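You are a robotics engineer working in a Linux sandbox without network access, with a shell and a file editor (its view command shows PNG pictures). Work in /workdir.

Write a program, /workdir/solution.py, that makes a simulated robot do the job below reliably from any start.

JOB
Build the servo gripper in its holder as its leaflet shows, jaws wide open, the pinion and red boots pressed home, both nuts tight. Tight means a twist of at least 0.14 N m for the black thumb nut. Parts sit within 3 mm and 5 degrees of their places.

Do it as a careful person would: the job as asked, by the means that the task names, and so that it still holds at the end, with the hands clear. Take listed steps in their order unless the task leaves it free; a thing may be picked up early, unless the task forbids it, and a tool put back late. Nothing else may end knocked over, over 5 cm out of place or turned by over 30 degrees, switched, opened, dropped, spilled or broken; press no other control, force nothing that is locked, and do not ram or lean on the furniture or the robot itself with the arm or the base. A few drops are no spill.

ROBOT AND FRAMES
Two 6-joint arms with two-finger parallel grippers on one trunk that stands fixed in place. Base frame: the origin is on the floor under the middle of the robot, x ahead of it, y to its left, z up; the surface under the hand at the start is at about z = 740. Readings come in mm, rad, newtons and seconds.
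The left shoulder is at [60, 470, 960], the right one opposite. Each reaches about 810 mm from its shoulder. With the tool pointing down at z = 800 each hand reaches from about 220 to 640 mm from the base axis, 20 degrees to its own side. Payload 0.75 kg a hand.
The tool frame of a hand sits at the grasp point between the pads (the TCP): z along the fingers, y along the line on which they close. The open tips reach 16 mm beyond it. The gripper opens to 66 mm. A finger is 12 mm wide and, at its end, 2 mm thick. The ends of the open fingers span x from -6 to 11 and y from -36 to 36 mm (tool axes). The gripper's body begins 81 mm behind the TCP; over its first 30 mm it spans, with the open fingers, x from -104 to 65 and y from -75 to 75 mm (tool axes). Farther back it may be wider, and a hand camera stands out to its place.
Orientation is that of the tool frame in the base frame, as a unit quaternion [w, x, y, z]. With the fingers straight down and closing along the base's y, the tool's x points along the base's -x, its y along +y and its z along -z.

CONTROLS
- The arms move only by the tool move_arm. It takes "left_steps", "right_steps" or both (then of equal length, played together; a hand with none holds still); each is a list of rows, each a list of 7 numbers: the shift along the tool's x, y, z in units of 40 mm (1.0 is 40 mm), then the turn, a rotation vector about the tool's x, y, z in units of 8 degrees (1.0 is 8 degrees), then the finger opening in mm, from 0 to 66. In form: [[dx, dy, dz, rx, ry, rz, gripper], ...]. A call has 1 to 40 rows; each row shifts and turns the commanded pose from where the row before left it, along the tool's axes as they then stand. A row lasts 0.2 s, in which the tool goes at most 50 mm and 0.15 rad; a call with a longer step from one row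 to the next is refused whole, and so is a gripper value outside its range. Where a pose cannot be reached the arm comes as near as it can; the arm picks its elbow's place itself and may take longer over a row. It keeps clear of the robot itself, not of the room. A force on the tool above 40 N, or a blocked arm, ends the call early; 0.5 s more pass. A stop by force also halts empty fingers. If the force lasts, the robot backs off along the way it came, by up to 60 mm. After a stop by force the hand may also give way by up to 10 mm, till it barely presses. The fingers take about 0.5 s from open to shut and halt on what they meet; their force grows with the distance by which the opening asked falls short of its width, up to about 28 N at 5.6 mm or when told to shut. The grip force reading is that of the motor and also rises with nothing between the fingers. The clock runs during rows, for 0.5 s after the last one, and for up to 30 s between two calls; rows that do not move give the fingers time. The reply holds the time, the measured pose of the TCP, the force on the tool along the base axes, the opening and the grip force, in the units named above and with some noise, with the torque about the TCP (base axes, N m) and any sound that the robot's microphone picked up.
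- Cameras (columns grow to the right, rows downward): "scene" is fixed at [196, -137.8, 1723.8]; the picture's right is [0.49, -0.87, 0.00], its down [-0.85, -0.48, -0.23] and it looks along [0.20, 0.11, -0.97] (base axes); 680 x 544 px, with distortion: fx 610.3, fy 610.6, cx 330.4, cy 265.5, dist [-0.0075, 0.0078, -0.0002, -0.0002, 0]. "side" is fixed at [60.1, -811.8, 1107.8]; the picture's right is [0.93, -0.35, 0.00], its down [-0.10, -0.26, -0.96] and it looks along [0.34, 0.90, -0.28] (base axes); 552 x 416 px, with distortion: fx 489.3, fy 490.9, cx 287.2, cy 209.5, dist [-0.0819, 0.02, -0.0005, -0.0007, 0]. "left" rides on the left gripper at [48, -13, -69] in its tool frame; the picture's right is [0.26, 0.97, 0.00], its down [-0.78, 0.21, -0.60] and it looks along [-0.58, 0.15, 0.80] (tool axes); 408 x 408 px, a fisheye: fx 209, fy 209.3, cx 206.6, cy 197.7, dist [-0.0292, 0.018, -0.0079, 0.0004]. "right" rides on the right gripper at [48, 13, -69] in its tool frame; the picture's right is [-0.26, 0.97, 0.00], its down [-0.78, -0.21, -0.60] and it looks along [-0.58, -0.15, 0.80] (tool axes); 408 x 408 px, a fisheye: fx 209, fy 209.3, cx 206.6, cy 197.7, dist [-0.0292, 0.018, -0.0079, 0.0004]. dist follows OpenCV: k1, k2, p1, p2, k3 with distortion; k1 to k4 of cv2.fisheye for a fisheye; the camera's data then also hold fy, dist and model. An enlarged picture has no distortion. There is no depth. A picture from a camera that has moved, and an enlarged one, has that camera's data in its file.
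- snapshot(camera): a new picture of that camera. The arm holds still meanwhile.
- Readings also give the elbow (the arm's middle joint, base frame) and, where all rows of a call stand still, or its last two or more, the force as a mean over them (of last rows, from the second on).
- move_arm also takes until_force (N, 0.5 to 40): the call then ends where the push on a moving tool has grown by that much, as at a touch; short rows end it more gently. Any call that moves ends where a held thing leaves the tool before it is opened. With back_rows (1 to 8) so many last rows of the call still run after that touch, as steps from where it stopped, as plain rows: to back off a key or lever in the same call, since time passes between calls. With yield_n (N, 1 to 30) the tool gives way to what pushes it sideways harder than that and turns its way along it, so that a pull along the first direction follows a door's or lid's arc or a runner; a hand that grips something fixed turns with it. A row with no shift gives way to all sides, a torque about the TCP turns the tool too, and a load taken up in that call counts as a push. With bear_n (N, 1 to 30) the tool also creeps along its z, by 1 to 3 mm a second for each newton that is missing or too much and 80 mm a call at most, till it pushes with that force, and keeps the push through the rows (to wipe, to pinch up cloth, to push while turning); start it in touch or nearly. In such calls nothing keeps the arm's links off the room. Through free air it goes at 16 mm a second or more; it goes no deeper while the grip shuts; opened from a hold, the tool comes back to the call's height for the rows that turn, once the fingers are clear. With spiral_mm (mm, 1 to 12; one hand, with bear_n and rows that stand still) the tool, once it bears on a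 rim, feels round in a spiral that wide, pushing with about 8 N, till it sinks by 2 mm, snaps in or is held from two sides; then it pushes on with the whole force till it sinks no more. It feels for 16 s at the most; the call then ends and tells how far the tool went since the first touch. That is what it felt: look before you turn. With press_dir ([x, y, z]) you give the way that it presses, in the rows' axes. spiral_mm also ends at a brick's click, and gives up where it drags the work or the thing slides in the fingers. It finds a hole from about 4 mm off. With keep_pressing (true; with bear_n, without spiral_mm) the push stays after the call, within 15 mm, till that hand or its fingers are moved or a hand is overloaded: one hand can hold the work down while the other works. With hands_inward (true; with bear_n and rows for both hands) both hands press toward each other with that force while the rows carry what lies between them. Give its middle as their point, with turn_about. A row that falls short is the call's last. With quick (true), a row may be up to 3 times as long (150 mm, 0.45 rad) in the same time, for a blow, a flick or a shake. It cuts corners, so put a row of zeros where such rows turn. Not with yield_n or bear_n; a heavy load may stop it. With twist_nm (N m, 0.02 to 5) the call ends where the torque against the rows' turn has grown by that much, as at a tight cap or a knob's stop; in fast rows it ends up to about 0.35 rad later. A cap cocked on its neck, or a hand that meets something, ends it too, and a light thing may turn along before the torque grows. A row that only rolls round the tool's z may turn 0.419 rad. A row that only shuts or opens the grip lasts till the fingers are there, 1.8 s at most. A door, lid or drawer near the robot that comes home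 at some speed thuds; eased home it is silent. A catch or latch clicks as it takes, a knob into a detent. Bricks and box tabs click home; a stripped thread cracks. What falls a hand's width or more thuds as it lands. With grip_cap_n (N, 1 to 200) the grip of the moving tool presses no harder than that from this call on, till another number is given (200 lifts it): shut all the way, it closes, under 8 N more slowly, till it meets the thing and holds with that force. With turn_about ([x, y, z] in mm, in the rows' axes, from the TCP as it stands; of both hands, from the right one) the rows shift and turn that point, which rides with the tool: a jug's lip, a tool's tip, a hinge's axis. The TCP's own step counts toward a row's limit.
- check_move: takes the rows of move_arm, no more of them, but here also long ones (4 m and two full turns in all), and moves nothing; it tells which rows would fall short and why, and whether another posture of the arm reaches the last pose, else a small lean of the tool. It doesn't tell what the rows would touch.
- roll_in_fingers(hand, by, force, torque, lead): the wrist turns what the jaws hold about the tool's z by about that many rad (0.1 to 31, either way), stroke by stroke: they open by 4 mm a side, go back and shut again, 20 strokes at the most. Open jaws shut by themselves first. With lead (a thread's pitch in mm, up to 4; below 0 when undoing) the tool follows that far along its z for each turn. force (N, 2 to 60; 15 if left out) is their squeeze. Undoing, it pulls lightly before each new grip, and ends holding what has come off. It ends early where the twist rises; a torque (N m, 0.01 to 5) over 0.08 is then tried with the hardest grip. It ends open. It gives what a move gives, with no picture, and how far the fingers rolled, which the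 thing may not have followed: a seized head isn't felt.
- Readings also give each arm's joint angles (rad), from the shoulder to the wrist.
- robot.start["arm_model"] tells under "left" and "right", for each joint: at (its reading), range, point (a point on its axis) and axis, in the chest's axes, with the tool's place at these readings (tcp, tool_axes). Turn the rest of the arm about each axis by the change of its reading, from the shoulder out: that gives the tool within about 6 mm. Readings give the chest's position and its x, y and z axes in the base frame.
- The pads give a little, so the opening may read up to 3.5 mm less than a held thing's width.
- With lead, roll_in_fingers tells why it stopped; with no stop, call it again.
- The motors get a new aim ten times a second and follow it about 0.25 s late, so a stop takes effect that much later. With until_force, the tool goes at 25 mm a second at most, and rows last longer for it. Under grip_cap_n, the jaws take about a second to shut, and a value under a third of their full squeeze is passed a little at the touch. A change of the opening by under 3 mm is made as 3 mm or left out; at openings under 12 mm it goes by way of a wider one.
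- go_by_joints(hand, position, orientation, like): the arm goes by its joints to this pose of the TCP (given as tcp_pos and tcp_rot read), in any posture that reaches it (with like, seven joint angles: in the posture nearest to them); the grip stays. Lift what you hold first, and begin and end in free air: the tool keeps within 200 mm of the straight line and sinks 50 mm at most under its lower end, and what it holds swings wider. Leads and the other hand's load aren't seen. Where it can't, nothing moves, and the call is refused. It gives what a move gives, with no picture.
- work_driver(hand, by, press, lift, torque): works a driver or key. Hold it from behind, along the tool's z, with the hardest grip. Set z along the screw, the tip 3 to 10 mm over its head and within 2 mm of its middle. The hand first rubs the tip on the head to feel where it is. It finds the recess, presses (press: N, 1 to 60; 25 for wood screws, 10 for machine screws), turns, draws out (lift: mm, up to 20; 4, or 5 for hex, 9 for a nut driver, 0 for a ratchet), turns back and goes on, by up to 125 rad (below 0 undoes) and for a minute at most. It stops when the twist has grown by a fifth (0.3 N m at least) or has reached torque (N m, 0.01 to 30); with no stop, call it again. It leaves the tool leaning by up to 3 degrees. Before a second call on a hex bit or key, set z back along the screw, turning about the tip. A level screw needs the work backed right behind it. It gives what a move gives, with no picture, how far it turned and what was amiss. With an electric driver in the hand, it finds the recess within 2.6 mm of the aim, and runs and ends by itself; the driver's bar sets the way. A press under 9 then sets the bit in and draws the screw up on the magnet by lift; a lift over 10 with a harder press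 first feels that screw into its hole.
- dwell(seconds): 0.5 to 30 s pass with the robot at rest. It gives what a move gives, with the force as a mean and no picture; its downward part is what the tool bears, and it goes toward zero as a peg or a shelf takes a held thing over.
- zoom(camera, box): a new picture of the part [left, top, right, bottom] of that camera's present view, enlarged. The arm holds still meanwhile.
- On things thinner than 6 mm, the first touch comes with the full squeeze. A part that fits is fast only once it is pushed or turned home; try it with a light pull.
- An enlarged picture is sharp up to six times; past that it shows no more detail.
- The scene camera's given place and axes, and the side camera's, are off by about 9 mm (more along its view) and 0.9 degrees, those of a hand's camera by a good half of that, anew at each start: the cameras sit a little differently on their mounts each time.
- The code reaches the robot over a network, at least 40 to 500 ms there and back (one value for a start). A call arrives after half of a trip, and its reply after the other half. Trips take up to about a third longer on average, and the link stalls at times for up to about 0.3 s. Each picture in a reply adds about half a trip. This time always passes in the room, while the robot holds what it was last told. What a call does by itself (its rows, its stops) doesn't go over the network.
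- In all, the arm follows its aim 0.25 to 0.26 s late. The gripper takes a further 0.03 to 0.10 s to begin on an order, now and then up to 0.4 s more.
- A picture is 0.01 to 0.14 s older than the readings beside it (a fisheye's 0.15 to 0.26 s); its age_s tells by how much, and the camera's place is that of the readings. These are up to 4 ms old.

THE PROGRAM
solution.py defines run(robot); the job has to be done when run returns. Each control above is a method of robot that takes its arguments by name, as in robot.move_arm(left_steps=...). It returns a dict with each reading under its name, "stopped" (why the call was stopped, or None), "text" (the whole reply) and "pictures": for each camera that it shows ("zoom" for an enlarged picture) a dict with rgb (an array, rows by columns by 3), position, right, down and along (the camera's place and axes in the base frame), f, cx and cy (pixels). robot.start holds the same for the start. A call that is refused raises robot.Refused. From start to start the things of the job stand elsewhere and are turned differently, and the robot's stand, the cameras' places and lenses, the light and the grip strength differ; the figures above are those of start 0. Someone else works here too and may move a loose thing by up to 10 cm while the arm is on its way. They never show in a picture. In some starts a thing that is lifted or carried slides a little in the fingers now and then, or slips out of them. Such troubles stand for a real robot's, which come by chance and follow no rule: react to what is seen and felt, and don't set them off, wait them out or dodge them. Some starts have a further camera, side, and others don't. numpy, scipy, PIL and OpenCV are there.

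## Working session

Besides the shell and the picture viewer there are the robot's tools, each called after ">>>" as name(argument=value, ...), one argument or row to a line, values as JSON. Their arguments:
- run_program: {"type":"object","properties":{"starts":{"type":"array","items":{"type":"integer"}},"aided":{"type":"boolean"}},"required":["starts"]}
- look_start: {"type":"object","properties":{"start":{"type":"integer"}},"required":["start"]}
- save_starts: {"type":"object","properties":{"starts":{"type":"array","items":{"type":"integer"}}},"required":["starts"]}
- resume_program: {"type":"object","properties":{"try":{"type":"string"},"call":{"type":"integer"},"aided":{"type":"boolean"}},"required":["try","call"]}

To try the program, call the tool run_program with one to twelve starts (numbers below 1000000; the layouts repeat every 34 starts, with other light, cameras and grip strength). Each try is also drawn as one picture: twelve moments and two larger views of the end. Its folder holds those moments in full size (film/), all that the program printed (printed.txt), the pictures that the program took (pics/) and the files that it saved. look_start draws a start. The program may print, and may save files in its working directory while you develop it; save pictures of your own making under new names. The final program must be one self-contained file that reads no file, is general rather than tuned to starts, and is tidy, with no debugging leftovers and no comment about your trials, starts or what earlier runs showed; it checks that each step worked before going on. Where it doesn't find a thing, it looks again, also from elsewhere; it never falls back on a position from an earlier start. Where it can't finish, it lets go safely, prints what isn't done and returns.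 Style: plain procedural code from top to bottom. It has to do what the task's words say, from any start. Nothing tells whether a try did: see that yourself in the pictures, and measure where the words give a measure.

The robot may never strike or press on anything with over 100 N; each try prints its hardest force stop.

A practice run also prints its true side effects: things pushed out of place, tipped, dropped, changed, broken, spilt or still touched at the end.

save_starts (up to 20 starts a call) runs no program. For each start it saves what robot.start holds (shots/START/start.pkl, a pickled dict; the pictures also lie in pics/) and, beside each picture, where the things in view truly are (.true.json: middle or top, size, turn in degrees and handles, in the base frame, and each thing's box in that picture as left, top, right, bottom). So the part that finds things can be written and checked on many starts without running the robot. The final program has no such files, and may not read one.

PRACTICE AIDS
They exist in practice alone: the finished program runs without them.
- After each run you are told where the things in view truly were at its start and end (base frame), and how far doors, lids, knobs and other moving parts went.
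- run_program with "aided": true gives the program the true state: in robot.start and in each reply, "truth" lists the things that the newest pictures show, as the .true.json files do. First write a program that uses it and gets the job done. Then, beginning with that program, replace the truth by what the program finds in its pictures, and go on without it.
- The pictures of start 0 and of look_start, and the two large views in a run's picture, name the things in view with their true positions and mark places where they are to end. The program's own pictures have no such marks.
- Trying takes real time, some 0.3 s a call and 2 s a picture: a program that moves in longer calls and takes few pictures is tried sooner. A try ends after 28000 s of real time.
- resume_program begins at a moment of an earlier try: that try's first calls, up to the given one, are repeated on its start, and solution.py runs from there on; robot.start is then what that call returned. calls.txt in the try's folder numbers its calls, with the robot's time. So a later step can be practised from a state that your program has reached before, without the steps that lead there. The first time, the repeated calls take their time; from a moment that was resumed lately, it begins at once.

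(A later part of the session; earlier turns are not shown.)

```bash
cd /workdir && cat src/f_calibration.py src/g_motion.py
```

```text
# ---------------------------------------------------------------------------
# Where everything truly is. One estimate holds the holder's place, each camera's
# mounting and each arm's errors; pictures of known shapes refine it.
# ---------------------------------------------------------------------------

UNKNOWNS = {"holder": slice(0, 4), "scene": slice(4, 10),
            "left": slice(10, 16), "left joints": slice(16, 22), "left play": slice(22, 28), "left base": slice(28, 31),
            "right": slice(31, 37), "right joints": slice(37, 43), "right play": slice(43, 49), "right base": slice(49, 52)}
JOINT_OFFSETS = np.array([1.6, 0.6, 0.8, 5.0, 2.5, 5.0]) * DEG
JOINT_PLAY = np.array([0.001, 0.0015, 0.002, 0.004, 0.004, 0.004])
ARM_PLAY = spread(0.3, 0.1)
TABLE_HEIGHT = 740.0


def camera_pose(picture):
    pose = shift(picture["position"])
    left, _, right = np.linalg.svd(np.column_stack([picture["right"], picture["down"], picture["along"]]))
    pose[:3, :3] = left @ right
    return pose


def read_pose(reply, hand):
    w, *vector = unit(reply[hand + "_tcp_rot"])
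    return shift(reply[hand + "_tcp_pos"]) @ turn(unit(vector) * 2 * np.arctan2(np.linalg.norm(vector), w))


def start_work(robot):
    """Everything that the program keeps track of."""
    start = robot.start
    chest = np.array(start["chest position"])
    lenses = {name: {"pose": camera_pose(picture), "f": picture["f"], "fisheye": name in HANDS,
                     "centre": np.array([picture["cx"], picture["cy"]]), "size": picture["rgb"].shape[1::-1]}
              for name, picture in start["pictures"].items()}
    work = {"robot": robot, "lenses": lenses, "parts": [], "arms": {}, "touched": False, "fixtures": [],
            "estimate": np.zeros(52)}
    work["estimate"][2] = TABLE_HEIGHT
    for hand, way in zip(HANDS, SIDES):
        model = start["arm_model"][hand]
        arm = {"hand": hand, "way": way, "shoulder": chest + model["point"][1], "base": np.zeros(3),
               "limits": np.delete(model["range"], 2, axis=0), "grip": start[hand + "_opening"],
               "mount": inverse(read_pose(start, hand)) @ lenses[hand]["pose"], "slack": np.zeros(6),
               "holds": None, "calibrated": False, "looseness": 2.0, "looked from": np.zeros(6), "joints": np.zeros(6)}
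        work["arms"][hand] = arm
        take_readings(arm, start)
        arm["slack"] = np.zeros(6)
    of_arm = [*np.diag(spread([4, 4, 9], 0.45)), *JOINT_OFFSETS ** 2, *JOINT_PLAY ** 2, 25, 25, 2]
    work["doubt"] = np.diag([900, 900, 4, 0.1, *np.diag(spread([6, 6, 14], 0.7)), *of_arm, *of_arm])
    return work


def take_readings(arm, reply):
    """The pose reading is finer than the joint readings, except for its turn."""
    hand = arm["hand"]
    joints = np.delete(reply[hand + "_joint angles"], 2)
    error = to_six(read_pose(reply, hand) @ inverse(tool_pose(arm, joints)))
    error[:3] = reply[hand + "_tcp_pos"] + arm["base"] - tool_pose(arm, joints)[:3, 3]
    scale = np.array([1, 1, 1, 80, 80, 80]) / 0.06
    slopes = jacobian(arm, joints) * scale[:, None]
    joints = joints + np.linalg.solve(slopes.T @ slopes + np.eye(6) / 0.0006 ** 2, slopes.T @ (error * scale))
    arm["slack"], arm["joints"] = arm["slack"] + arm["joints"] - joints, joints
    arm["opening"] = reply[hand + "_opening"]
    arm["force"], arm["torque"] = np.array(reply[hand + "_wrist_force"]), np.array(reply[hand + "_torque"])


def known(work, name, estimate=None):
    return (work["estimate"] if estimate is None else estimate)[UNKNOWNS[name]]


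def holder_pose(work, estimate=None):
    x, y, z, yaw = known(work, "holder", estimate)
    return shift(x, y, z) @ turn_z(yaw)


def table_height(work):
    return known(work, "holder")[2]


def joint_errors(work, arm, estimate=None):
    return known(work, arm["hand"] + " joints", estimate) + known(work, arm["hand"] + " play", estimate)


def true_joints(work, arm):
    return arm["joints"] + joint_errors(work, arm)


def loosen(work, arm, joints):
    """What was learnt about the play in an arm's joints fades as they move to these angles."""
    kept, play = np.exp(-np.linalg.norm(joints - arm["looked from"]) / 0.4), UNKNOWNS[arm["hand"] + " play"]
    work["estimate"][play] *= kept
    work["doubt"][play] *= kept
    work["doubt"][:, play] *= kept
    work["doubt"][play, play] += (1 - kept ** 2) * np.diag(JOINT_PLAY * arm["looseness"]) ** 2
    arm["looked from"] = joints


def true_tool(work, arm):
    return tool_pose(arm, true_joints(work, arm))


def true_mount(work, arm, estimate=None):
    return arm["mount"] @ from_six(known(work, arm["hand"], estimate))


def true_camera(work, view, estimate=None):
    """The true pose of the camera that took a view."""
    name = view["camera"]
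    if name not in HANDS:
        return view["pose"] @ from_six(known(work, name, estimate))
    arm = work["arms"][name]
    tool = tool_pose(arm, view["joints"] + joint_errors(work, arm, estimate))
    return shift(known(work, name + " base", estimate) - arm["base"]) @ tool @ true_mount(work, arm, estimate)


def take_view(work, camera, points=None, margin=8.0):
    """An enlarged picture that holds the given points of the room, or all that the camera sees."""
    lens, arm = work["lenses"][camera], work["arms"].get(camera)
    view = {"camera": camera, "pose": lens["pose"], "joints": arm["joints"] if arm else None}
    border = 60 if arm else 0
    low, high = np.array([border, border]), np.array(lens["size"]) - border
    if points is not None:
        points = apply(inverse(true_camera(work, view)), points)
        sideways = np.linalg.norm(points[:, :2], axis=1, keepdims=True) + 1e-9
        angle = np.arctan2(sideways, points[:, 2:])
        pixels = points[:, :2] / sideways * lens["f"] * (angle if arm else np.tan(np.minimum(angle, 1.4)))
        pixels = np.clip(pixels + lens["centre"], low, high)
        half = np.maximum(np.ptp(pixels, axis=0) / 2 + margin * lens["f"] / np.linalg.norm(points, axis=1).mean(), 34)
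        middle = np.clip((pixels.min(axis=0) + pixels.max(axis=0)) / 2, low + 34, high - 34)
        low, high = np.maximum(middle - half, low), np.minimum(middle + half, high)
    picture = work["robot"].zoom(camera=camera, box=[int(v) for v in (*low, *high)])["pictures"]["zoom"]
    view.update(make_view(picture), pose=camera_pose(picture))
    if arm:
        loosen(work, arm, arm["joints"])
    return view


def placed(pose, bodies):
    return [(shape, pose @ own) for shape, own in bodies]


def refine(work, view, bodies, pose_for, play, screens=(), least=0.4):
    """Fit bodies whose pose before the camera follows from the estimate, and learn from the fit."""
    estimate, doubt = work["estimate"], work["doubt"]
    pose = pose_for(estimate)
    back = inverse(pose)
    slopes = np.column_stack([to_six(back @ pose_for(estimate + step)) / 1e-4 for step in np.eye(len(estimate)) * 1e-4])
    expected = slopes @ doubt @ slopes.T + play
    radius = 2.5 * np.sqrt(np.trace(expected[:3, :3]))
    count = int(np.clip(4 * radius, 6, 90))
    guesses = np.random.default_rng(0).multivariate_normal(np.zeros(6), 2 * (expected + expected.T) / 2, count)
    starts = [np.eye(4)] + [pose @ from_six(guess) @ back for guess in guesses]
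    fit = locate(view, placed(pose, bodies), pose, expected, screens, starts, 1.4 * radius, keep=1 + count // 12)
    fit["surprise"], fit["seen"] = fit["six"] @ np.linalg.solve(expected, fit["six"]), fit["motion"] @ pose
    fit["good"] = fit["found"] > least and fit["count"] > 25 and fit["surprise"] < 45
    note("refine", view["camera"], "found %.2f n %d surprise %.1f" % (fit["found"], fit["count"], fit["surprise"]), six(from_six(fit["six"])))  #D
    sketch(view, "refine", placed(fit["motion"] @ pose, bodies), screens)  #D
    if fit["good"]:
        gain, information = doubt @ slopes.T, fit["information"]
        work["estimate"] = estimate + gain @ np.linalg.solve(expected, fit["six"])
        doubt = doubt - gain @ information @ np.linalg.solve(np.eye(6) + expected @ information, gain.T)
        work["doubt"] = (doubt + doubt.T) / 2
        for hand, arm in work["arms"].items():
            base = known(work, hand + " base").copy()
            arm.update(shoulder=arm["shoulder"] + base - arm["base"], base=base)
    return fit


def hand_screens(work, view, load=True):
    """The fingers, and what they hold, in the frame of their own camera."""
    arm = work["arms"].get(view["camera"])
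    if arm is None:
        return []
    tool = inverse(true_mount(work, arm))
    screens = finger_bodies(tool, arm["opening"])
    if load and arm["holds"]:
        screens.append((SHAPES[arm["holds"]["kind"]], tool @ arm["in hand"]))
    return screens


def look_at_fingers(work, arm):
    """Learn how the hand's camera sits, from the open fingers."""
    bodies = finger_bodies(np.eye(4), arm["opening"])
    tips = [[x, side * 45, z] for side in SIDES for x, z in ((12, 16), (-8, -8))]
    view = take_view(work, arm["hand"], apply(true_tool(work, arm), tips), margin=10)
    return refine(work, view, bodies, lambda estimate: inverse(true_mount(work, arm, estimate)),
                  spread(0.4, 0.3))["good"]


def built_bodies(work, but=None):
    """The holder, the housing and the parts that are built in, in the housing's frame."""
    return [(SHAPES["holder"], np.eye(4)), (SHAPES["housing"], np.eye(4))] + [
        (SHAPES[part["kind"]], part["seat"]) for part in work["parts"] if part["state"] == "built" and part is not but]


def loose_bodies(work, but=None):
    return [(SHAPES[part["kind"]], part["pose"]) for part in work["parts"]
            if part["state"] == "loose" and part["pose"] is not None and part is not but]


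def housing_touched(work):
    """The housing may have slid in its holder."""
    work["touched"] = True
    work["doubt"][UNKNOWNS["holder"], UNKNOWNS["holder"]] += np.diag([0.8, 0.8, 0.0, 0.8 * DEG]) ** 2


def look_at_housing(work, camera):
    """Refine the estimate by a picture of the housing and of what is rigid with it."""
    rigid = ["housing", "plate", "cover"] + ([] if work["touched"] else ["holder"])
    is_rigid = [any(shape is SHAPES[kind] for kind in rigid) for shape, _ in built_bodies(work)]
    bodies = list(itertools.compress(built_bodies(work), is_rigid))
    others = list(itertools.compress(built_bodies(work), np.logical_not(is_rigid)))
    unsure = np.diag(work["doubt"])[UNKNOWNS[camera + " joints"]].max() > (1.8 * DEG) ** 2 if camera in HANDS else True
    corners = np.vstack([apply(holder_pose(work) @ pose, shape["corners"]) for shape, pose in bodies])
    view = take_view(work, camera, corners, 25 if unsure else 6)
    screens = placed(inverse(true_camera(work, view)), placed(holder_pose(work), others) + loose_bodies(work))
    return refine(work, view, bodies,
                  lambda estimate: inverse(true_camera(work, view, estimate)) @ holder_pose(work, estimate),
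                  ARM_PLAY, screens + hand_screens(work, view))


# ---------------------------------------------------------------------------
# Moving. A joint stands still until its command leads it by the friction band,
# so each command is sent that far ahead, in the direction that the joint goes.
# ---------------------------------------------------------------------------

FRICTION_BAND = np.array([0.002, 0.0165, 0.006, 0.003, 0.004, 0.003])
STIFFNESS = np.array([75, 245, 225, 60, 70, 10]) * 1000.0
LANDING_SCATTER = np.array([0.0008, 0.001, 0.004, 0.002, 0.0015, 0.002])
SAFE_REACH = 592.0
WIDE_OPEN = 66.0
ROW_UNITS = np.array([40, 40, 40, 8 * DEG, 8 * DEG, 8 * DEG])


def point_slopes(arm, joints, point):
    """The Jacobian for a point that rides with the tool."""
    slopes = jacobian(arm, joints)
    slopes[:3] += np.cross(slopes[3:].T, tool_pose(arm, joints)[:3, :3] @ point).T
    return slopes


def pressing_lead(arm, newtons, point=TIP):
    """How far each command has to lead its joint for the point to press straight down."""
    return -newtons * point_slopes(arm, arm["joints"], point)[2] / STIFFNESS


def send(work, arm, commands, grip, **options):
    """Play joint commands, one to a row. Gives why it stopped, or None.

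    Rows are relative, so the arm's slack (how far its command leads it) is kept count of.
    """
    before = arm["joints"]
    poses = [tool_pose(arm, joints) for joints in [before + arm["slack"], *commands]]
    rows = []
    for start, end, opening in zip(poses, poses[1:], np.broadcast_to(grip, len(commands))):
        step = to_six(inverse(start) @ end)
        count = int(max(np.linalg.norm(step[:3]) / 48, np.linalg.norm(step[3:]) / 0.14)) + 1
        stages = [between(start, end, share) for share in np.linspace(0, 1, count + 1)]
        rows += [[*map(float, to_six(inverse(a) @ b) / ROW_UNITS), float(np.clip(opening, 0, WIDE_OPEN))]
                 for a, b in zip(stages, stages[1:])]
    for first in range(0, len(rows), 40):
        reply = work["robot"].move_arm(**{arm["hand"] + "_steps": rows[first:first + 40]}, **options)
        for each in work["arms"].values():
            take_readings(each, reply)
        if reply["stopped"]:
            break
    arm["grip"], arm["slack"] = rows[-1][6], commands[-1] - arm["joints"]
    if reply["stopped"] or "bear_n" in options:
        arm["slack"] = pressing_lead(arm, max(arm["force"][2], 0))
    if arm["force"][2] < 9:
        arm["slack"] = np.clip(arm["slack"], -FRICTION_BAND, FRICTION_BAND)
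    return reply["stopped"]


def leads_for(arm, path):
    """For each step of a path in joint angles, the lead that overcomes the friction."""
    lead, leads = np.clip(arm["slack"], -FRICTION_BAND, FRICTION_BAND), []
    for row in range(1, len(path)):
        ahead = path[min(row + 1, len(path) - 1)] - path[row - 1]
        lead = np.where(np.abs(ahead) > 0.0003, np.sign(ahead) * FRICTION_BAND, lead)
        leads.append(lead)
    return np.array(leads)


def follow(work, arm, path, grip=None, **options):
    """Go through true joint angles, one to a row."""
    path = np.vstack([arm["joints"], np.array(path) - joint_errors(work, arm)])
    leads = leads_for(arm, path)
    stopped = send(work, arm, path[1:] + leads, arm["grip"] if grip is None else grip, **options)
    if not stopped and arm["force"][2] < 6.5:
        trust = np.clip(np.abs(arm["joints"] - path[0]) / 0.012, 0, 0.6) + 0.4 * (np.abs(path[-1] - path[0]).max() > 0.25)
        arm["slack"] += trust * (leads[-1] - arm["slack"])
    return stopped


def paced(arm, joints_at, pace, least=1):
    """Joint angles along a way that runs from 0 to 1, at no more than pace mm a row, eased at both ends."""
    shares = np.linspace(0, 1, 25)
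    joints = np.unwrap([joints_at(share) for share in shares], axis=0)
    poses = [tool_pose(arm, q) for q in joints]
    steps = np.array([to_six(inverse(a) @ b) for a, b in zip(poses, poses[1:])])
    effort = np.max([np.linalg.norm(steps[:, :3], axis=1) / pace,
                     np.linalg.norm(steps[:, 3:], axis=1) / min(0.115, pace / 150),
                     np.abs(np.diff(joints, axis=0)).max(axis=1) / 0.2], axis=0)
    effort = np.concatenate([[0], np.cumsum(effort + 1e-9)])
    speeds = np.ones(max(least, int(np.ceil(effort[-1] + (1 if effort[-1] > 3 else 0)))))
    speeds[[0, -1]] = 0.5 if effort[-1] > 3 else 1
    along = np.interp(np.cumsum(speeds) / speeds.sum() * effort[-1], effort, shares)
    return np.column_stack([np.interp(along, shares, column) for column in joints.T])


def within_reach(arm, pose, reach=SAFE_REACH):
    """The pose, drawn level toward the shoulder as far as the reach needs."""
    wrist = pose[:3, 3] - pose[:3, 2] * HAND_LENGTH - arm["shoulder"]
    excess = np.hypot(*wrist[:2]) - np.sqrt(max(reach ** 2 - wrist[2] ** 2, 1))
    return shift(-max(excess, 0) * unit(wrist * [1, 1, 0])) @ pose


def reachable_joints(arm, pose):
    return joints_for(arm, within_reach(arm, pose, UPPER_ARM + FOREARM - 3))


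def straight(arm, start, end, pace):
    return paced(arm, lambda share: reachable_joints(arm, between(start, end, share)), pace)


def glide(work, arm, pose, pace=12.0, **options):
    """Straight to a true pose of the tool."""
    return follow(work, arm, straight(arm, true_tool(work, arm), pose, pace), **options)


def miss(work, arm, pose, point=None):
    """How far the point (by default between the fingertips) and the tool's turn are from the pose."""
    tool, point = true_tool(work, arm), TIP if point is None else point
    return apply(pose, point) - apply(tool, point), to_six(pose @ inverse(tool))[3:]


def nudge(work, arm, pose, point=TIP, pace=5.0, grip=None):
    """A short move. Each joint that moves lands a little off, so those that can be spared stay put."""
    joints, scale = true_joints(work, arm), 1 / np.array([0.4, 0.4, 1.0, 0.7 * DEG, 0.7 * DEG, 0.4 * DEG])
    offset, angle = miss(work, arm, pose, point)
    slopes, wanted = point_slopes(arm, joints, point) * scale[:, None], np.concatenate([offset, angle]) * scale
    choices = []
    for moving in itertools.product((0, 1), repeat=6):
        free = slopes * moving
        step = np.linalg.solve(free.T @ free + 900 * np.eye(6), free.T @ wanted)
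        scatter = LANDING_SCATTER * np.where(step * arm["slack"] > 0, 1.0, 1.5) * np.linalg.norm(free, axis=0)
        choices.append((np.sum((slopes @ step - wanted) ** 2) + np.sum(scatter ** 2), step))
    step = min(choices, key=lambda choice: choice[0])[1]
    if np.abs(step).max() > 0.06:
        return glide(work, arm, pose, pace, grip=grip)
    count = int(np.linalg.norm(offset) / pace) + 1
    return follow(work, arm, [joints + step * (row + 1) / count for row in range(count)], grip)


def sink(work, arm, pose, heights, point=TIP, grip=None):
    """Down to heights over a pose, stage by stage. Tells whether each stage was reached."""
    for height in heights:
        stopped = nudge(work, arm, lifted(pose, height), point, grip=grip)
        offset, angle = miss(work, arm, lifted(pose, height), point)
        note("sink", height, offset.round(1), (angle / DEG).round(1), arm["force"].round())  #D
        if stopped or arm["force"][2] > 9:
            return False
    return offset[2] > -2


def set_grip(work, arm, opening, rows=1, **options):
    send(work, arm, [arm["joints"] + arm["slack"]] * rows, opening, **options)
    return arm["opening"]


def press_down(work, arm, forces, point=TIP):
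    """Press straight down where the hand is, with each of these forces in turn."""
    for newtons in forces:
        lead = pressing_lead(arm, newtons, point)
        end = arm["joints"] + lead + np.sign(lead) * FRICTION_BAND * [0, 1, 0, 0, 0, 0]
        start = arm["joints"] + arm["slack"]
        if send(work, arm, [(start + end) / 2, end, end], arm["grip"]):
            break


def ease_off(work, arm):
    """Take back whatever push the hand has, without moving it."""
    send(work, arm, [arm["joints"] + arm["slack"] * share for share in (0.5, 0)], arm["grip"])


def lowest_point(arm, pose):
    points = [HAND_POINTS, finger_points(arm["opening"])[::7]]
    if arm["holds"]:
        points.append(apply(arm["in hand"], SHAPES[arm["holds"]["kind"]]["corners"]))
    return (np.vstack(points) @ pose[2, :3]).min() + pose[2, 3]


def travel_height(work):
    tops = [apply(pose, shape["corners"])[:, 2].max() for shape, pose in built_bodies(work)]
    return table_height(work) + max(tops) + 18


def at_travel_height(work, arm, pose):
    return within_reach(arm, lifted(pose, max(0.0, travel_height(work) - lowest_point(arm, pose))))


def rise(work, arm):
    """Straight up till hand and load clear everything on the table."""
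    for _ in range(3):
        start = true_tool(work, arm)
        if lowest_point(arm, start) > travel_height(work) - 7:
            break
        glide(work, arm, at_travel_height(work, arm, start), 18.0)


def travel(work, arm, pose, grip=None):
    """Up, over by the joints, and down to the pose."""
    rise(work, arm)
    first, last = at_travel_height(work, arm, true_tool(work, arm)), at_travel_height(work, arm, pose)
    begin, end = reachable_joints(arm, first), reachable_joints(arm, last)
    loosen(work, arm, end)
    begin[5] += 2 * np.pi * np.round((true_joints(work, arm)[5] - begin[5]) / (2 * np.pi))

    def over(share):
        joints = begin + share * (end - begin)
        raised_joints = reachable_joints(arm, at_travel_height(work, arm, tool_pose(arm, joints)))
        return joints + wrap(raised_joints - joints)

    legs = [paced(arm, over, 38.0)]
    if np.linalg.norm(last[:3, 3] - pose[:3, 3]) > 1:
        legs.append(straight(arm, last, pose, 18.0))
    return follow(work, arm, np.vstack([*legs, legs[-1][-1]]), grip)


def tool_along(heading, lean, flipped=False):
    """The tool pointing down, leaning toward the heading; flipped, its camera is on the upper side."""
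    return turn_z(heading) @ turn_y(np.pi - lean) @ turn_z(np.pi * flipped)


def park(work, arm):
    """Out of the way of the other arm and of the scene camera."""
    place = arm["shoulder"] + [235, 0, 70]
    pose = shift(place) @ tool_along(0, 0)
    if np.linalg.norm(true_tool(work, arm)[:3, 3] - place) > 40:
        travel(work, arm, pose, None if arm["holds"] else WIDE_OPEN)


def make_room(work, arm):
    for other in work["arms"].values():
        if other is not arm:
            park(work, other)
```

```bash
cd /workdir && cat src/h_planning.py src/i_survey.py
```

```text
# ---------------------------------------------------------------------------
# Planning: which hand takes a part, and how, so that it can also build it in
# ---------------------------------------------------------------------------

# For each kind: the turns about its z that leave it the same, and how far above its seat it first meets something.
SYMMETRY = {"holder": 1, "servo": 1, "plate": 2, "pinion": 24, "rack": 1, "cover": 2, "nut": 24, "boot": 2}
ENTRY = {"servo": 25.5, "plate": 28.0, "pinion": 4.5, "rack": 9.0, "cover": 16.0, "nut": 8.0, "boot": 20.5}

APPROACH_GAP, RELEASE_GAP, DETOUR_COST = 6.0, 3.0, 5.0

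# Where the fingertips may take a part: x, y, the z of their lowest corner, the heading across
# the closing line, the width, and a cost.
HOLDS = {
    "servo": [(x, 0, 25, 0, 20, 0.02 * abs(x)) for x in (-8, 0, 10)] + [(0, 0, 30, 90, 40, 2.0)],
    "plate": [(x, 0, 6.2, 0, 49.2, 0.03 * x) for x in (15, 21, 30)],
    "pinion": [(0, 0, 15, 0, 12, 0)],
    "rack": [(0, 0, 23, 0, 16, 0), (0, 0, 23, 90, 12, 0.2)],
    "cover": [(0, y, 2.2, 90, 36, 0.03 * y) for y in (0, 12, 20, 27)],
    "nut": [(0, 0, 7, 0, 21.4, 0)],
    "boot": [(0, 0, 9, 0, 22.8, 0)],
}


def grasps_for(kind):
    """Poses of the tool in the part's frame, each with the width that it grips and a cost."""
    grasps = []
    for x, y, z, heading, width, cost in HOLDS[kind]:
        for lean in np.arange(0 if SYMMETRY[kind] > 2 else -70, 71, 5) * DEG:
            place = shift(x, y, z + np.cos(lean) + 5.1 * abs(np.sin(lean)))
            for flipped in (False, True):
                pose = place @ tool_along(heading * DEG, lean, flipped) @ shift(-TIP)
                grasps.append({"pose": pose, "width": width, "cost": cost + (lean / 0.7) ** 2})
    return grasps


def posture_cost(arm, pose, lenient=False):
    """How near a pose takes the arm to its limits; infinite beyond them."""
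    joints = joints_for(arm, pose)
    if joints is None:
        return np.inf
    reach = np.linalg.norm(pose[:3, 3] - pose[:3, 2] * HAND_LENGTH - arm["shoulder"])
    room = np.minimum(joints - arm["limits"][:, 0], arm["limits"][:, 1] - joints).min()
    if room < 0.03 or not lenient and (reach > SAFE_REACH + 2 or room < 0.16 or joints[4] < 0.28 or abs(joints[3]) > 1.8):
        return np.inf
    return (max(reach - 550, 0) / 28) ** 2 + (max(0.6 - joints[4], 0) / 0.3) ** 2 + (max(0.45 - room, 0) / 0.25) ** 2


def obstacles(work, but=None):
    """Everything that stands on the table, as bodies in the room."""
    return placed(holder_pose(work), built_bodies(work)) + loose_bodies(work, but) + work["fixtures"]


def clearance(bodies, points, enough):
    """The least distance of the points from the bodies, up to what is enough."""
    least = enough
    for shape, pose in bodies:
        own = (points - pose[:3, 3]) @ pose[:3, :3]
        near = np.all((own > shape["low"] - enough) & (own < shape["high"] + enough), axis=1)
        if near.any():
            least = min(least, depth_outside(shape["solids"], own[near]).min())
    return least


def swept(points, heights):
    return np.vstack([points + height * UP for height in heights])


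def crowding_cost(work, bodies, own, pose, opening):
    """How near the hand comes to things on its way down to the pose; infinite where it would touch."""
    hand, fingers = apply(pose, HAND_POINTS), apply(pose, finger_points(opening))
    over_table = hand[:, 2].min() - table_height(work)
    if over_table < 12 or fingers[:, 2].min() < table_height(work) + 0.5:
        return np.inf
    hand_room = clearance(bodies + [own], swept(hand, (0, 30)), 25)
    finger_room = clearance(bodies, swept(fingers, (0, 10, 25)), 5)
    if hand_room < 9 or finger_room < 0.9 or clearance([own], swept(fingers, (0, 10, 25)), 2) < 1.2:
        return np.inf
    return ((25 - hand_room) / 12) ** 2 + ((5 - finger_room) / 3.5) ** 2 + (max(60 - over_table, 0) / 35) ** 2


def best_hold(work, arm, kind, pose, grasp, bodies, gap, lenient=False):
    """The cheapest way to hold a part at a pose by a grasp: its cost, and the pose as it is then turned.

    Lenient, it gives the least bad one where a planned hold has just ceased to work.
    """
    turned = [pose @ turn_z(2 * np.pi * k / SYMMETRY[kind]) for k in range(SYMMETRY[kind])]
    costs = [posture_cost(arm, each @ grasp["pose"], lenient) for each in turned]
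    best = (np.inf, pose)
    for k in np.argsort(costs):
        if costs[k] >= best[0]:
            break
        crowding = crowding_cost(work, bodies, (SHAPES[kind], pose), turned[k] @ grasp["pose"], grasp["width"] + 2 * gap)
        cost = costs[k] + (min(crowding, 30) if lenient else crowding)
        best = (cost, turned[k]) if cost < best[0] else best
    return best


def holds_at(work, part, pose, gap):
    """All pairs of arm and grasp that work with the part at a pose, the cheapest first."""
    bodies, found = obstacles(work, but=part), []
    for arm in work["arms"].values():
        for grasp in grasps_for(part["kind"]):
            cost = best_hold(work, arm, part["kind"], pose, grasp, bodies, gap)[0] + grasp["cost"]
            if cost < np.inf:
                found.append((cost, arm, grasp))
    return sorted(found, key=lambda hold: hold[0])


def best_of(work, part, holds, pose, gap, bodies, limit=np.inf):
    """Of holds that work elsewhere, the one that is cheapest when it also has to work at this pose."""
    best = (limit, None, None)
    for cost, arm, grasp in holds:
        if cost >= best[0]:
            break
        cost += best_hold(work, arm, part["kind"], pose, grasp, bodies, gap)[0]
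        best = (cost, arm, grasp) if cost < best[0] else best
    return best


def free_spots(work, part):
    """Poses of the part, lying as it does, on free patches of the mat."""
    shape, bodies = SHAPES[part["kind"]], obstacles(work, but=part)
    middle = apply(part["pose"], (shape["low"] + shape["high"]) / 2) * [1, 1, 0]
    radius = np.linalg.norm((apply(part["pose"], shape["corners"]) - middle)[:, :2], axis=1).max()
    spots = []
    for x, y in itertools.product(np.arange(*REACHED[:2], 15), np.arange(*REACHED[2:], 15)):
        if mat_room(work, x, y) < radius + 8:
            continue
        column = np.array([[x, y, table_height(work) + z] for z in (3, 12)])
        room = clearance(bodies, column, radius + 35) - radius
        if room > 14:
            spots.append((-min(room, 35) + 0.08 * np.hypot(x - 340, y), x, y))
    chosen = []
    for _, x, y in sorted(spots):
        if len(chosen) < 14 and all(np.hypot(x - a, y - b) > 55 for a, b in chosen):
            chosen.append((x, y))
    return [shift(x, y, 0) @ turn_z(angle) @ shift(-middle) @ part["pose"]
            for x, y in chosen for angle in np.arange(1 if SYMMETRY[part["kind"]] > 2 else 12) * 30 * DEG]


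def plan(work, part, seat):
    """Arm and grasp, and the spot where the part has to be set down first (None: straight to its seat)."""
    bodies = obstacles(work, but=part)
    at_seat = holds_at(work, part, seat, RELEASE_GAP)
    if not at_seat:
        return None
    direct, arm, grasp = best_of(work, part, at_seat, part["pose"], APPROACH_GAP, bodies)
    best = (direct, arm, grasp, None)
    if direct > at_seat[0][0] + DETOUR_COST:
        at_part = holds_at(work, part, part["pose"], APPROACH_GAP)
        for spot in free_spots(work, part) if at_part else []:
            spent = DETOUR_COST / 2 + best_of(work, part, at_seat[:40], spot, APPROACH_GAP, bodies,
                                              best[0] - DETOUR_COST / 2 - at_part[0][0] / 2)[0]
            cost, arm, grasp = best_of(work, part, at_part[:40], spot, APPROACH_GAP, bodies, 2 * (best[0] - spent))
            if arm is not None and spent + cost / 2 < best[0] - 1e-6:
                best = (spent + cost / 2, arm, grasp, spot)
    note("plan", part["kind"], "seat %.1f direct %.1f best %.1f" % (at_seat[0][0], direct, best[0]), best[1] and best[1]["hand"], best[2] and describe(best[2]), None if best[3] is None else best[3][:2, 3].round())  #D
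    return best[1:] if best[1] is not None else None


# ---------------------------------------------------------------------------
# Finding things on the table by their colours and outlines
# ---------------------------------------------------------------------------

# Logarithms of red over green, blue over green and brightness, each against the green mat's.
TONES = {"mat": (0, 0, 0), "shade": (0, 0, -0.45), "board": (-0.35, -0.12, -0.35), "tape": (0.3, -0.62, 0.05),
         "blue": (-0.28, 0.66, -0.5), "yellow": (0.35, -1.1, -0.05), "orange": (0.65, -0.52, -0.33), "red": (1.2, 0, -0.55),
         "black": (0.08, 0.04, -1.1), "dark": (0.13, 0.1, -0.55), "grey": (0.15, 0.12, -0.1), "white": (0.17, 0.08, 0.35)}
MAT = ["mat", "shade"]
COLOURS = {"holder": ["white", "grey", "dark", "black"], "servo": ["black", "dark"], "plate": ["blue"], "pinion": ["orange"],
           "rack": ["white", "grey"], "cover": ["yellow", "tape"], "nut": ["black", "dark"], "boot": ["red"]}
RESTS = {kind: [np.eye(4)] for kind in COLOURS} | {"boot": [turn_y(-np.pi / 2)]}
REACHED = (200, 800, -420, 420)
MAP_STEP = 2.0


def mark_colours(view):
    """Give each pixel of a view the name of the nearest tone."""
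    rgb = view["rgb"] + 4
    green = (rgb[..., 1] > 1.08 * rgb[..., 0]) & (rgb[..., 1] > 1.04 * rgb[..., 2]) & (rgb[..., 1] > 60)
    logs = np.log(rgb / (np.median(rgb[green], axis=0) if green.mean() > 0.02 else rgb.mean() * np.array([0.93, 1.12, 0.96])))
    tones = np.dstack([logs[..., 0] - logs[..., 1], logs[..., 2] - logs[..., 1], logs.mean(axis=2)])
    view["colours"] = np.argmin([np.sum(((tones - tone) * [1, 1, 0.35]) ** 2, axis=2) for tone in TONES.values()], axis=0)
    return view


def coloured(view, names):
    return np.isin(view["colours"], [list(TONES).index(name) for name in names])


def on_level(view, camera, pixel, height):
    """The point of the room at that height which a pixel shows."""
    ray = camera[:3, :3] @ [*((pixel - view["centre"]) / view["f"]), 1]
    return camera[:3, 3] + ray * (height - camera[2, 3]) / ray[2]


def paint(image, view, bodies, corner=(0, 0), scale=1.0, value=1):
    """Fill the outlines of bodies that are given in the camera's frame."""
    for shape, pose in bodies:
        for corners in shape["pieces"]:
            pixels = (project(view, apply(pose, corners)) - corner) * scale
            cv2.fillConvexPoly(image, cv2.convexHull(np.round(pixels * 16).astype(np.int32)), value, shift=4)
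    return image


def shapes_of(kind):
    return [SHAPES["holder"], SHAPES["housing"]] if kind == "holder" else [SHAPES[kind]]


def centre_of(kind):
    return (SHAPES[kind]["low"] + SHAPES[kind]["high"]) / 2


def resting(work, kind, pose):
    """The pose, moved up or down onto the table."""
    return lifted(pose, table_height(work) - apply(pose, SHAPES[kind]["corners"])[:, 2].min())


def lying_at(work, kind, place, rests, step):
    """Poses of a part that rests with its middle over a place, turned by every step of so many degrees."""
    poses = []
    for rest in rests:
        period = 360 / SYMMETRY[kind] if rest[2, 2] > 0.99 else 360
        for angle in np.arange(0, period if period > 30 else 1, step) * DEG:
            poses.append(resting(work, kind, shift(*place[:2], 0) @ turn_z(angle) @ rest @ shift(-centre_of(kind))))
    return poses


def scan(work, view, kind, poses, radius, grain):
    """Slide each pose by up to radius mm to where its outline is full of the kind's colour and stands free.

    The poses share one middle. Gives pairs of score and pose, the best first.
    """
    camera, middle = true_camera(work, view), apply(poses[0], centre_of(kind))
    to_camera = inverse(camera)
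    seen = apply(to_camera, middle)
    scale = seen[2] / view["f"] / grain
    half = int((max(np.linalg.norm(shape["corners"] - centre_of(kind), axis=1).max() for shape in shapes_of(kind)) * 1.1 + 6) / grain)
    span = int(radius / grain)
    grid = np.dstack(np.meshgrid(*[np.arange(-half - span, half + span + 1) / scale] * 2)) + project(view, seen)
    inside = np.all((grid >= 0) & (grid < view["size"]), axis=2)
    own, other = (sample(mask.astype(np.float32), grid) * inside for mask in (coloured(view, COLOURS[kind]), ~coloured(view, MAT)))
    if own.sum() * grain ** 2 < 100:
        return []
    around, matches = (0.7 * own + 0.3 * other).astype(np.float32), []
    for pose in poses:
        mask = paint(np.zeros((2 * half + 1,) * 2, np.float32), view, [(shape, to_camera @ pose) for shape in shapes_of(kind)],
                     project(view, seen) - half / scale, scale)
        ring = cv2.dilate(mask, np.ones((int(10 / grain) | 1,) * 2)) - mask
        score = (cv2.matchTemplate(own.astype(np.float32), mask / mask.sum(), cv2.TM_CCORR)
                 - cv2.matchTemplate(around, ring / ring.sum(), cv2.TM_CCORR))
        _, best, _, place = cv2.minMaxLoc(score)
        target = on_level(view, camera, project(view, seen) + (np.array(place) - span) / scale, middle[2])
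        matches.append((best, shift(target - middle) @ pose))
    return sorted(matches, key=lambda match: -match[0])


def overview(work):
    """The scene camera's view of all that the arms reach."""
    for arm in work["arms"].values():
        park(work, arm)
    return mark_colours(take_view(work, "scene", raised(rectangle(*REACHED), table_height(work), table_height(work) + 60), 0))


def candidates(work, view, kind, rests, centre, radius):
    """The likeliest places of a kind within the radius of the centre, each as a score and a pose."""
    matches, count = [], int(np.ceil(radius / 80))
    for offset in itertools.product((np.arange(count) - (count - 1) / 2) * 160, repeat=2):
        matches += scan(work, view, kind, lying_at(work, kind, centre[:2] + offset, rests, 15), 85, 2.0)[:1]
    chosen = []
    for score, pose in sorted(matches, key=lambda match: -match[0]):
        middle = apply(pose, centre_of(kind))
        if np.hypot(*(middle - centre)[:2]) < radius and all(np.linalg.norm(middle - apply(other, centre_of(kind))) > 20 for _, other in chosen):
            chosen.append((score, pose))
    return [match for match in chosen[:3] if match[0] > max(0.25, chosen[0][0] - 0.25)]


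def about(pivot, motion):
    return pivot @ motion @ inverse(pivot)


def marks_seen(view, bodies, screens):
    """How much of the marks on the bodies a view shows; that tells their ends apart."""
    edges = seen_edges(view, [(dict(shape, edges=shape["marks"], rounds=[]), pose) for shape, pose in bodies], screens)
    return match_edges(view, *edge_pixels(view, edges), 1.5)[1].mean() if len(edges) > 5 else 0.0


def examine(work, camera, kind, pose, rests):
    """Look closely at what may be a thing of that kind. Gives how well it fits, and its pose."""
    middle = apply(pose, centre_of(kind))
    reach = np.linalg.norm(SHAPES[kind]["high"] - SHAPES[kind]["low"]) / 2 + 22
    view = mark_colours(take_view(work, camera, middle + reach * np.vstack([np.eye(3), -np.eye(3)]), 0))
    to_camera, best, tried = inverse(true_camera(work, view)), (0.0, pose), []
    for score, start in scan(work, view, kind, lying_at(work, kind, middle, rests, 7.5), 14, 0.8):
        if len(tried) >= 5 or any(np.linalg.norm(to_six(inverse(start) @ other)[3:]) < 25 * DEG for other in tried):
            continue
        tried.append(start)
        pivot = shift(apply(start, centre_of(kind)))
        fit = fit_edges(view, [(shape, to_camera @ start) for shape in shapes_of(kind)], to_camera @ pivot,
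                        spread([2.5, 2.5, 1.5], [0.5, 0.5, 5]), hand_screens(work, view))
        marks = marks_seen(view, [(shape, fit["motion"] @ to_camera @ start) for shape in shapes_of(kind)], hand_screens(work, view))
        note("  try", kind, "%.2f %.2f %.2f" % (score, fit["found"], marks), six(start)[[0, 1, 5]])  #D
        best = max(best, (score + fit["found"] + 0.4 * marks, about(pivot, from_six(fit["six"] * [1, 1, 0, 0, 0, 1])) @ start), key=lambda each: each[0])
    sketch(view, "examine %s %.2f" % (kind, best[0]), [(shape, to_camera @ best[1]) for shape in shapes_of(kind)])  #D
    return best


def search(work, view, kind, rests, centre, radius):
    """The pose of the thing of that kind which fits best, or None."""
    matches = candidates(work, view, kind, rests, np.asarray(centre, float), radius)
    note("candidates", kind, [("%.2f" % s, p[:2, 3].round()) for s, p in matches])  #D
    score, pose = max([examine(work, view["camera"], kind, pose, rests) for _, pose in matches] + [(0.0, None)], key=lambda each: each[0])
    return pose if score > 1.0 else None


def find_holder(work):
    for _ in range(2):
        pose = search(work, overview(work), "holder", RESTS["holder"], [520, 0, 0], 320)
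        if pose is not None:
            work["estimate"][UNKNOWNS["holder"]] = [*pose[:3, 3], yaw_of(pose)]
            if look_at_housing(work, "scene")["good"]:
                return True
    return False


def wipe(work, view, bodies):
    """Take known bodies out of a view's colours."""
    mask = paint(np.zeros(view["colours"].shape, np.uint8), view, placed(inverse(true_camera(work, view)), bodies))
    view["colours"][cv2.dilate(mask, np.ones((5, 5))) > 0] = list(TONES).index("mat")


def map_table(work, view):
    """From a view with the kit wiped out: the free mat, and what else stands there as rough solids."""
    x0, x1, y0, y1 = REACHED
    x, y = np.meshgrid(np.arange(x0, x1, MAP_STEP), np.arange(y0, y1, MAP_STEP), indexing="ij")
    table = table_height(work)
    pixels = project(view, apply(inverse(true_camera(work, view)), np.dstack([x, y, 0 * x + table])))
    shown = np.all((pixels >= 0) & (pixels < view["size"]), axis=2)
    mat, yellow, white = (sample(coloured(view, names).astype(np.float32), pixels) > 0.5
                          for names in (MAT, ["yellow", "tape"], ["white"]))
    tape = cv2.dilate(yellow.astype(np.uint8), np.ones((3, 3))) > cv2.morphologyEx(np.uint8(~mat), cv2.MORPH_OPEN, np.ones((9, 9)))
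    taken = cv2.morphologyEx(np.uint8(~(mat | tape) | ~shown), cv2.MORPH_OPEN, np.ones((3, 3)))
    work["mat room"] = cv2.distanceTransform(np.pad(1 - taken, 1), cv2.DIST_L2, 5)[1:-1, 1:-1] * MAP_STEP
    top = cv2.convexHull(np.argwhere(work["mat room"] > 12)[:, ::-1].astype(np.int32))
    taken *= cv2.fillConvexPoly(np.zeros_like(taken), top, 1)
    work["fixtures"] = []
    for contour in cv2.findContours(taken, cv2.RETR_EXTERNAL, cv2.CHAIN_APPROX_NONE)[0]:
        blob = cv2.drawContours(np.zeros_like(taken), [contour], -1, 1, -1)
        width = 2 * MAP_STEP * cv2.distanceTransform(blob, cv2.DIST_L2, 5).max()
        is_label = width < 32 and white[blob > 0].mean() > 0.3 and blob.sum() * MAP_STEP ** 2 > 2.5 * width ** 2
        if width > 10 and not is_label and white[blob > 0].sum() * MAP_STEP ** 2 < 8000:
            polygon = cv2.boxPoints(cv2.minAreaRect(contour))[:, ::-1] * MAP_STEP + [x0, y0]
            work["fixtures"].append(solid_body(raised(polygon, table, table + min(85, 1.6 * width))))
    sheet = cv2.morphologyEx(np.uint8(white & shown), cv2.MORPH_OPEN, np.ones((14, 14))) > 0
    sheet &= x > known(work, "holder")[0] + 60
    if sheet.sum() > 300:
        foot = np.percentile(x[sheet], 1)
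        work["fixtures"].append(solid_body([[foot + back, side, table + up] for side in (y0, y1) for back, up in ((0, 0), (90, 0), (90, 280))]))
    if DEV["sketch"]: cv2.imwrite("dbg/map_%d.png" % DEV["n"], np.uint8(np.dstack([taken * 255, np.minimum(work["mat room"] * 4, 255), sheet * 255]))[::-1, ::-1])  #D
    note("fixtures", [(s["low"].round(), (s["high"] - s["low"]).round()) for s, _ in work["fixtures"]])  #D


def solid_body(corners):
    corners = np.asarray(corners, float)
    return make_shape([{"corners": corners, "edges": segment(corners[0], corners[1])}]), np.eye(4)


def mat_room(work, x, y):
    """How far a place is from the mat's edge and from things that are not of the kit."""
    row, column = int((x - REACHED[0]) / MAP_STEP), int((y - REACHED[2]) / MAP_STEP)
    rows, columns = work["mat room"].shape
    return work["mat room"][row, column] if 0 <= row < rows and 0 <= column < columns else 0.0


def survey(work):
    """Find all loose parts anew in the scene camera's view."""
    view = overview(work)
    look_at_housing(work, "scene")
    wipe(work, view, placed(holder_pose(work), built_bodies(work)))
    for part in work["parts"]:
        if part["state"] == "loose":
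            kind = part["kind"]
            part["pose"] = search(work, view, kind, RESTS[kind], holder_pose(work)[:3, 3], 380)
            if part["pose"] is not None:
                wipe(work, view, [(SHAPES[kind], part["pose"])])
    map_table(work, view)
```

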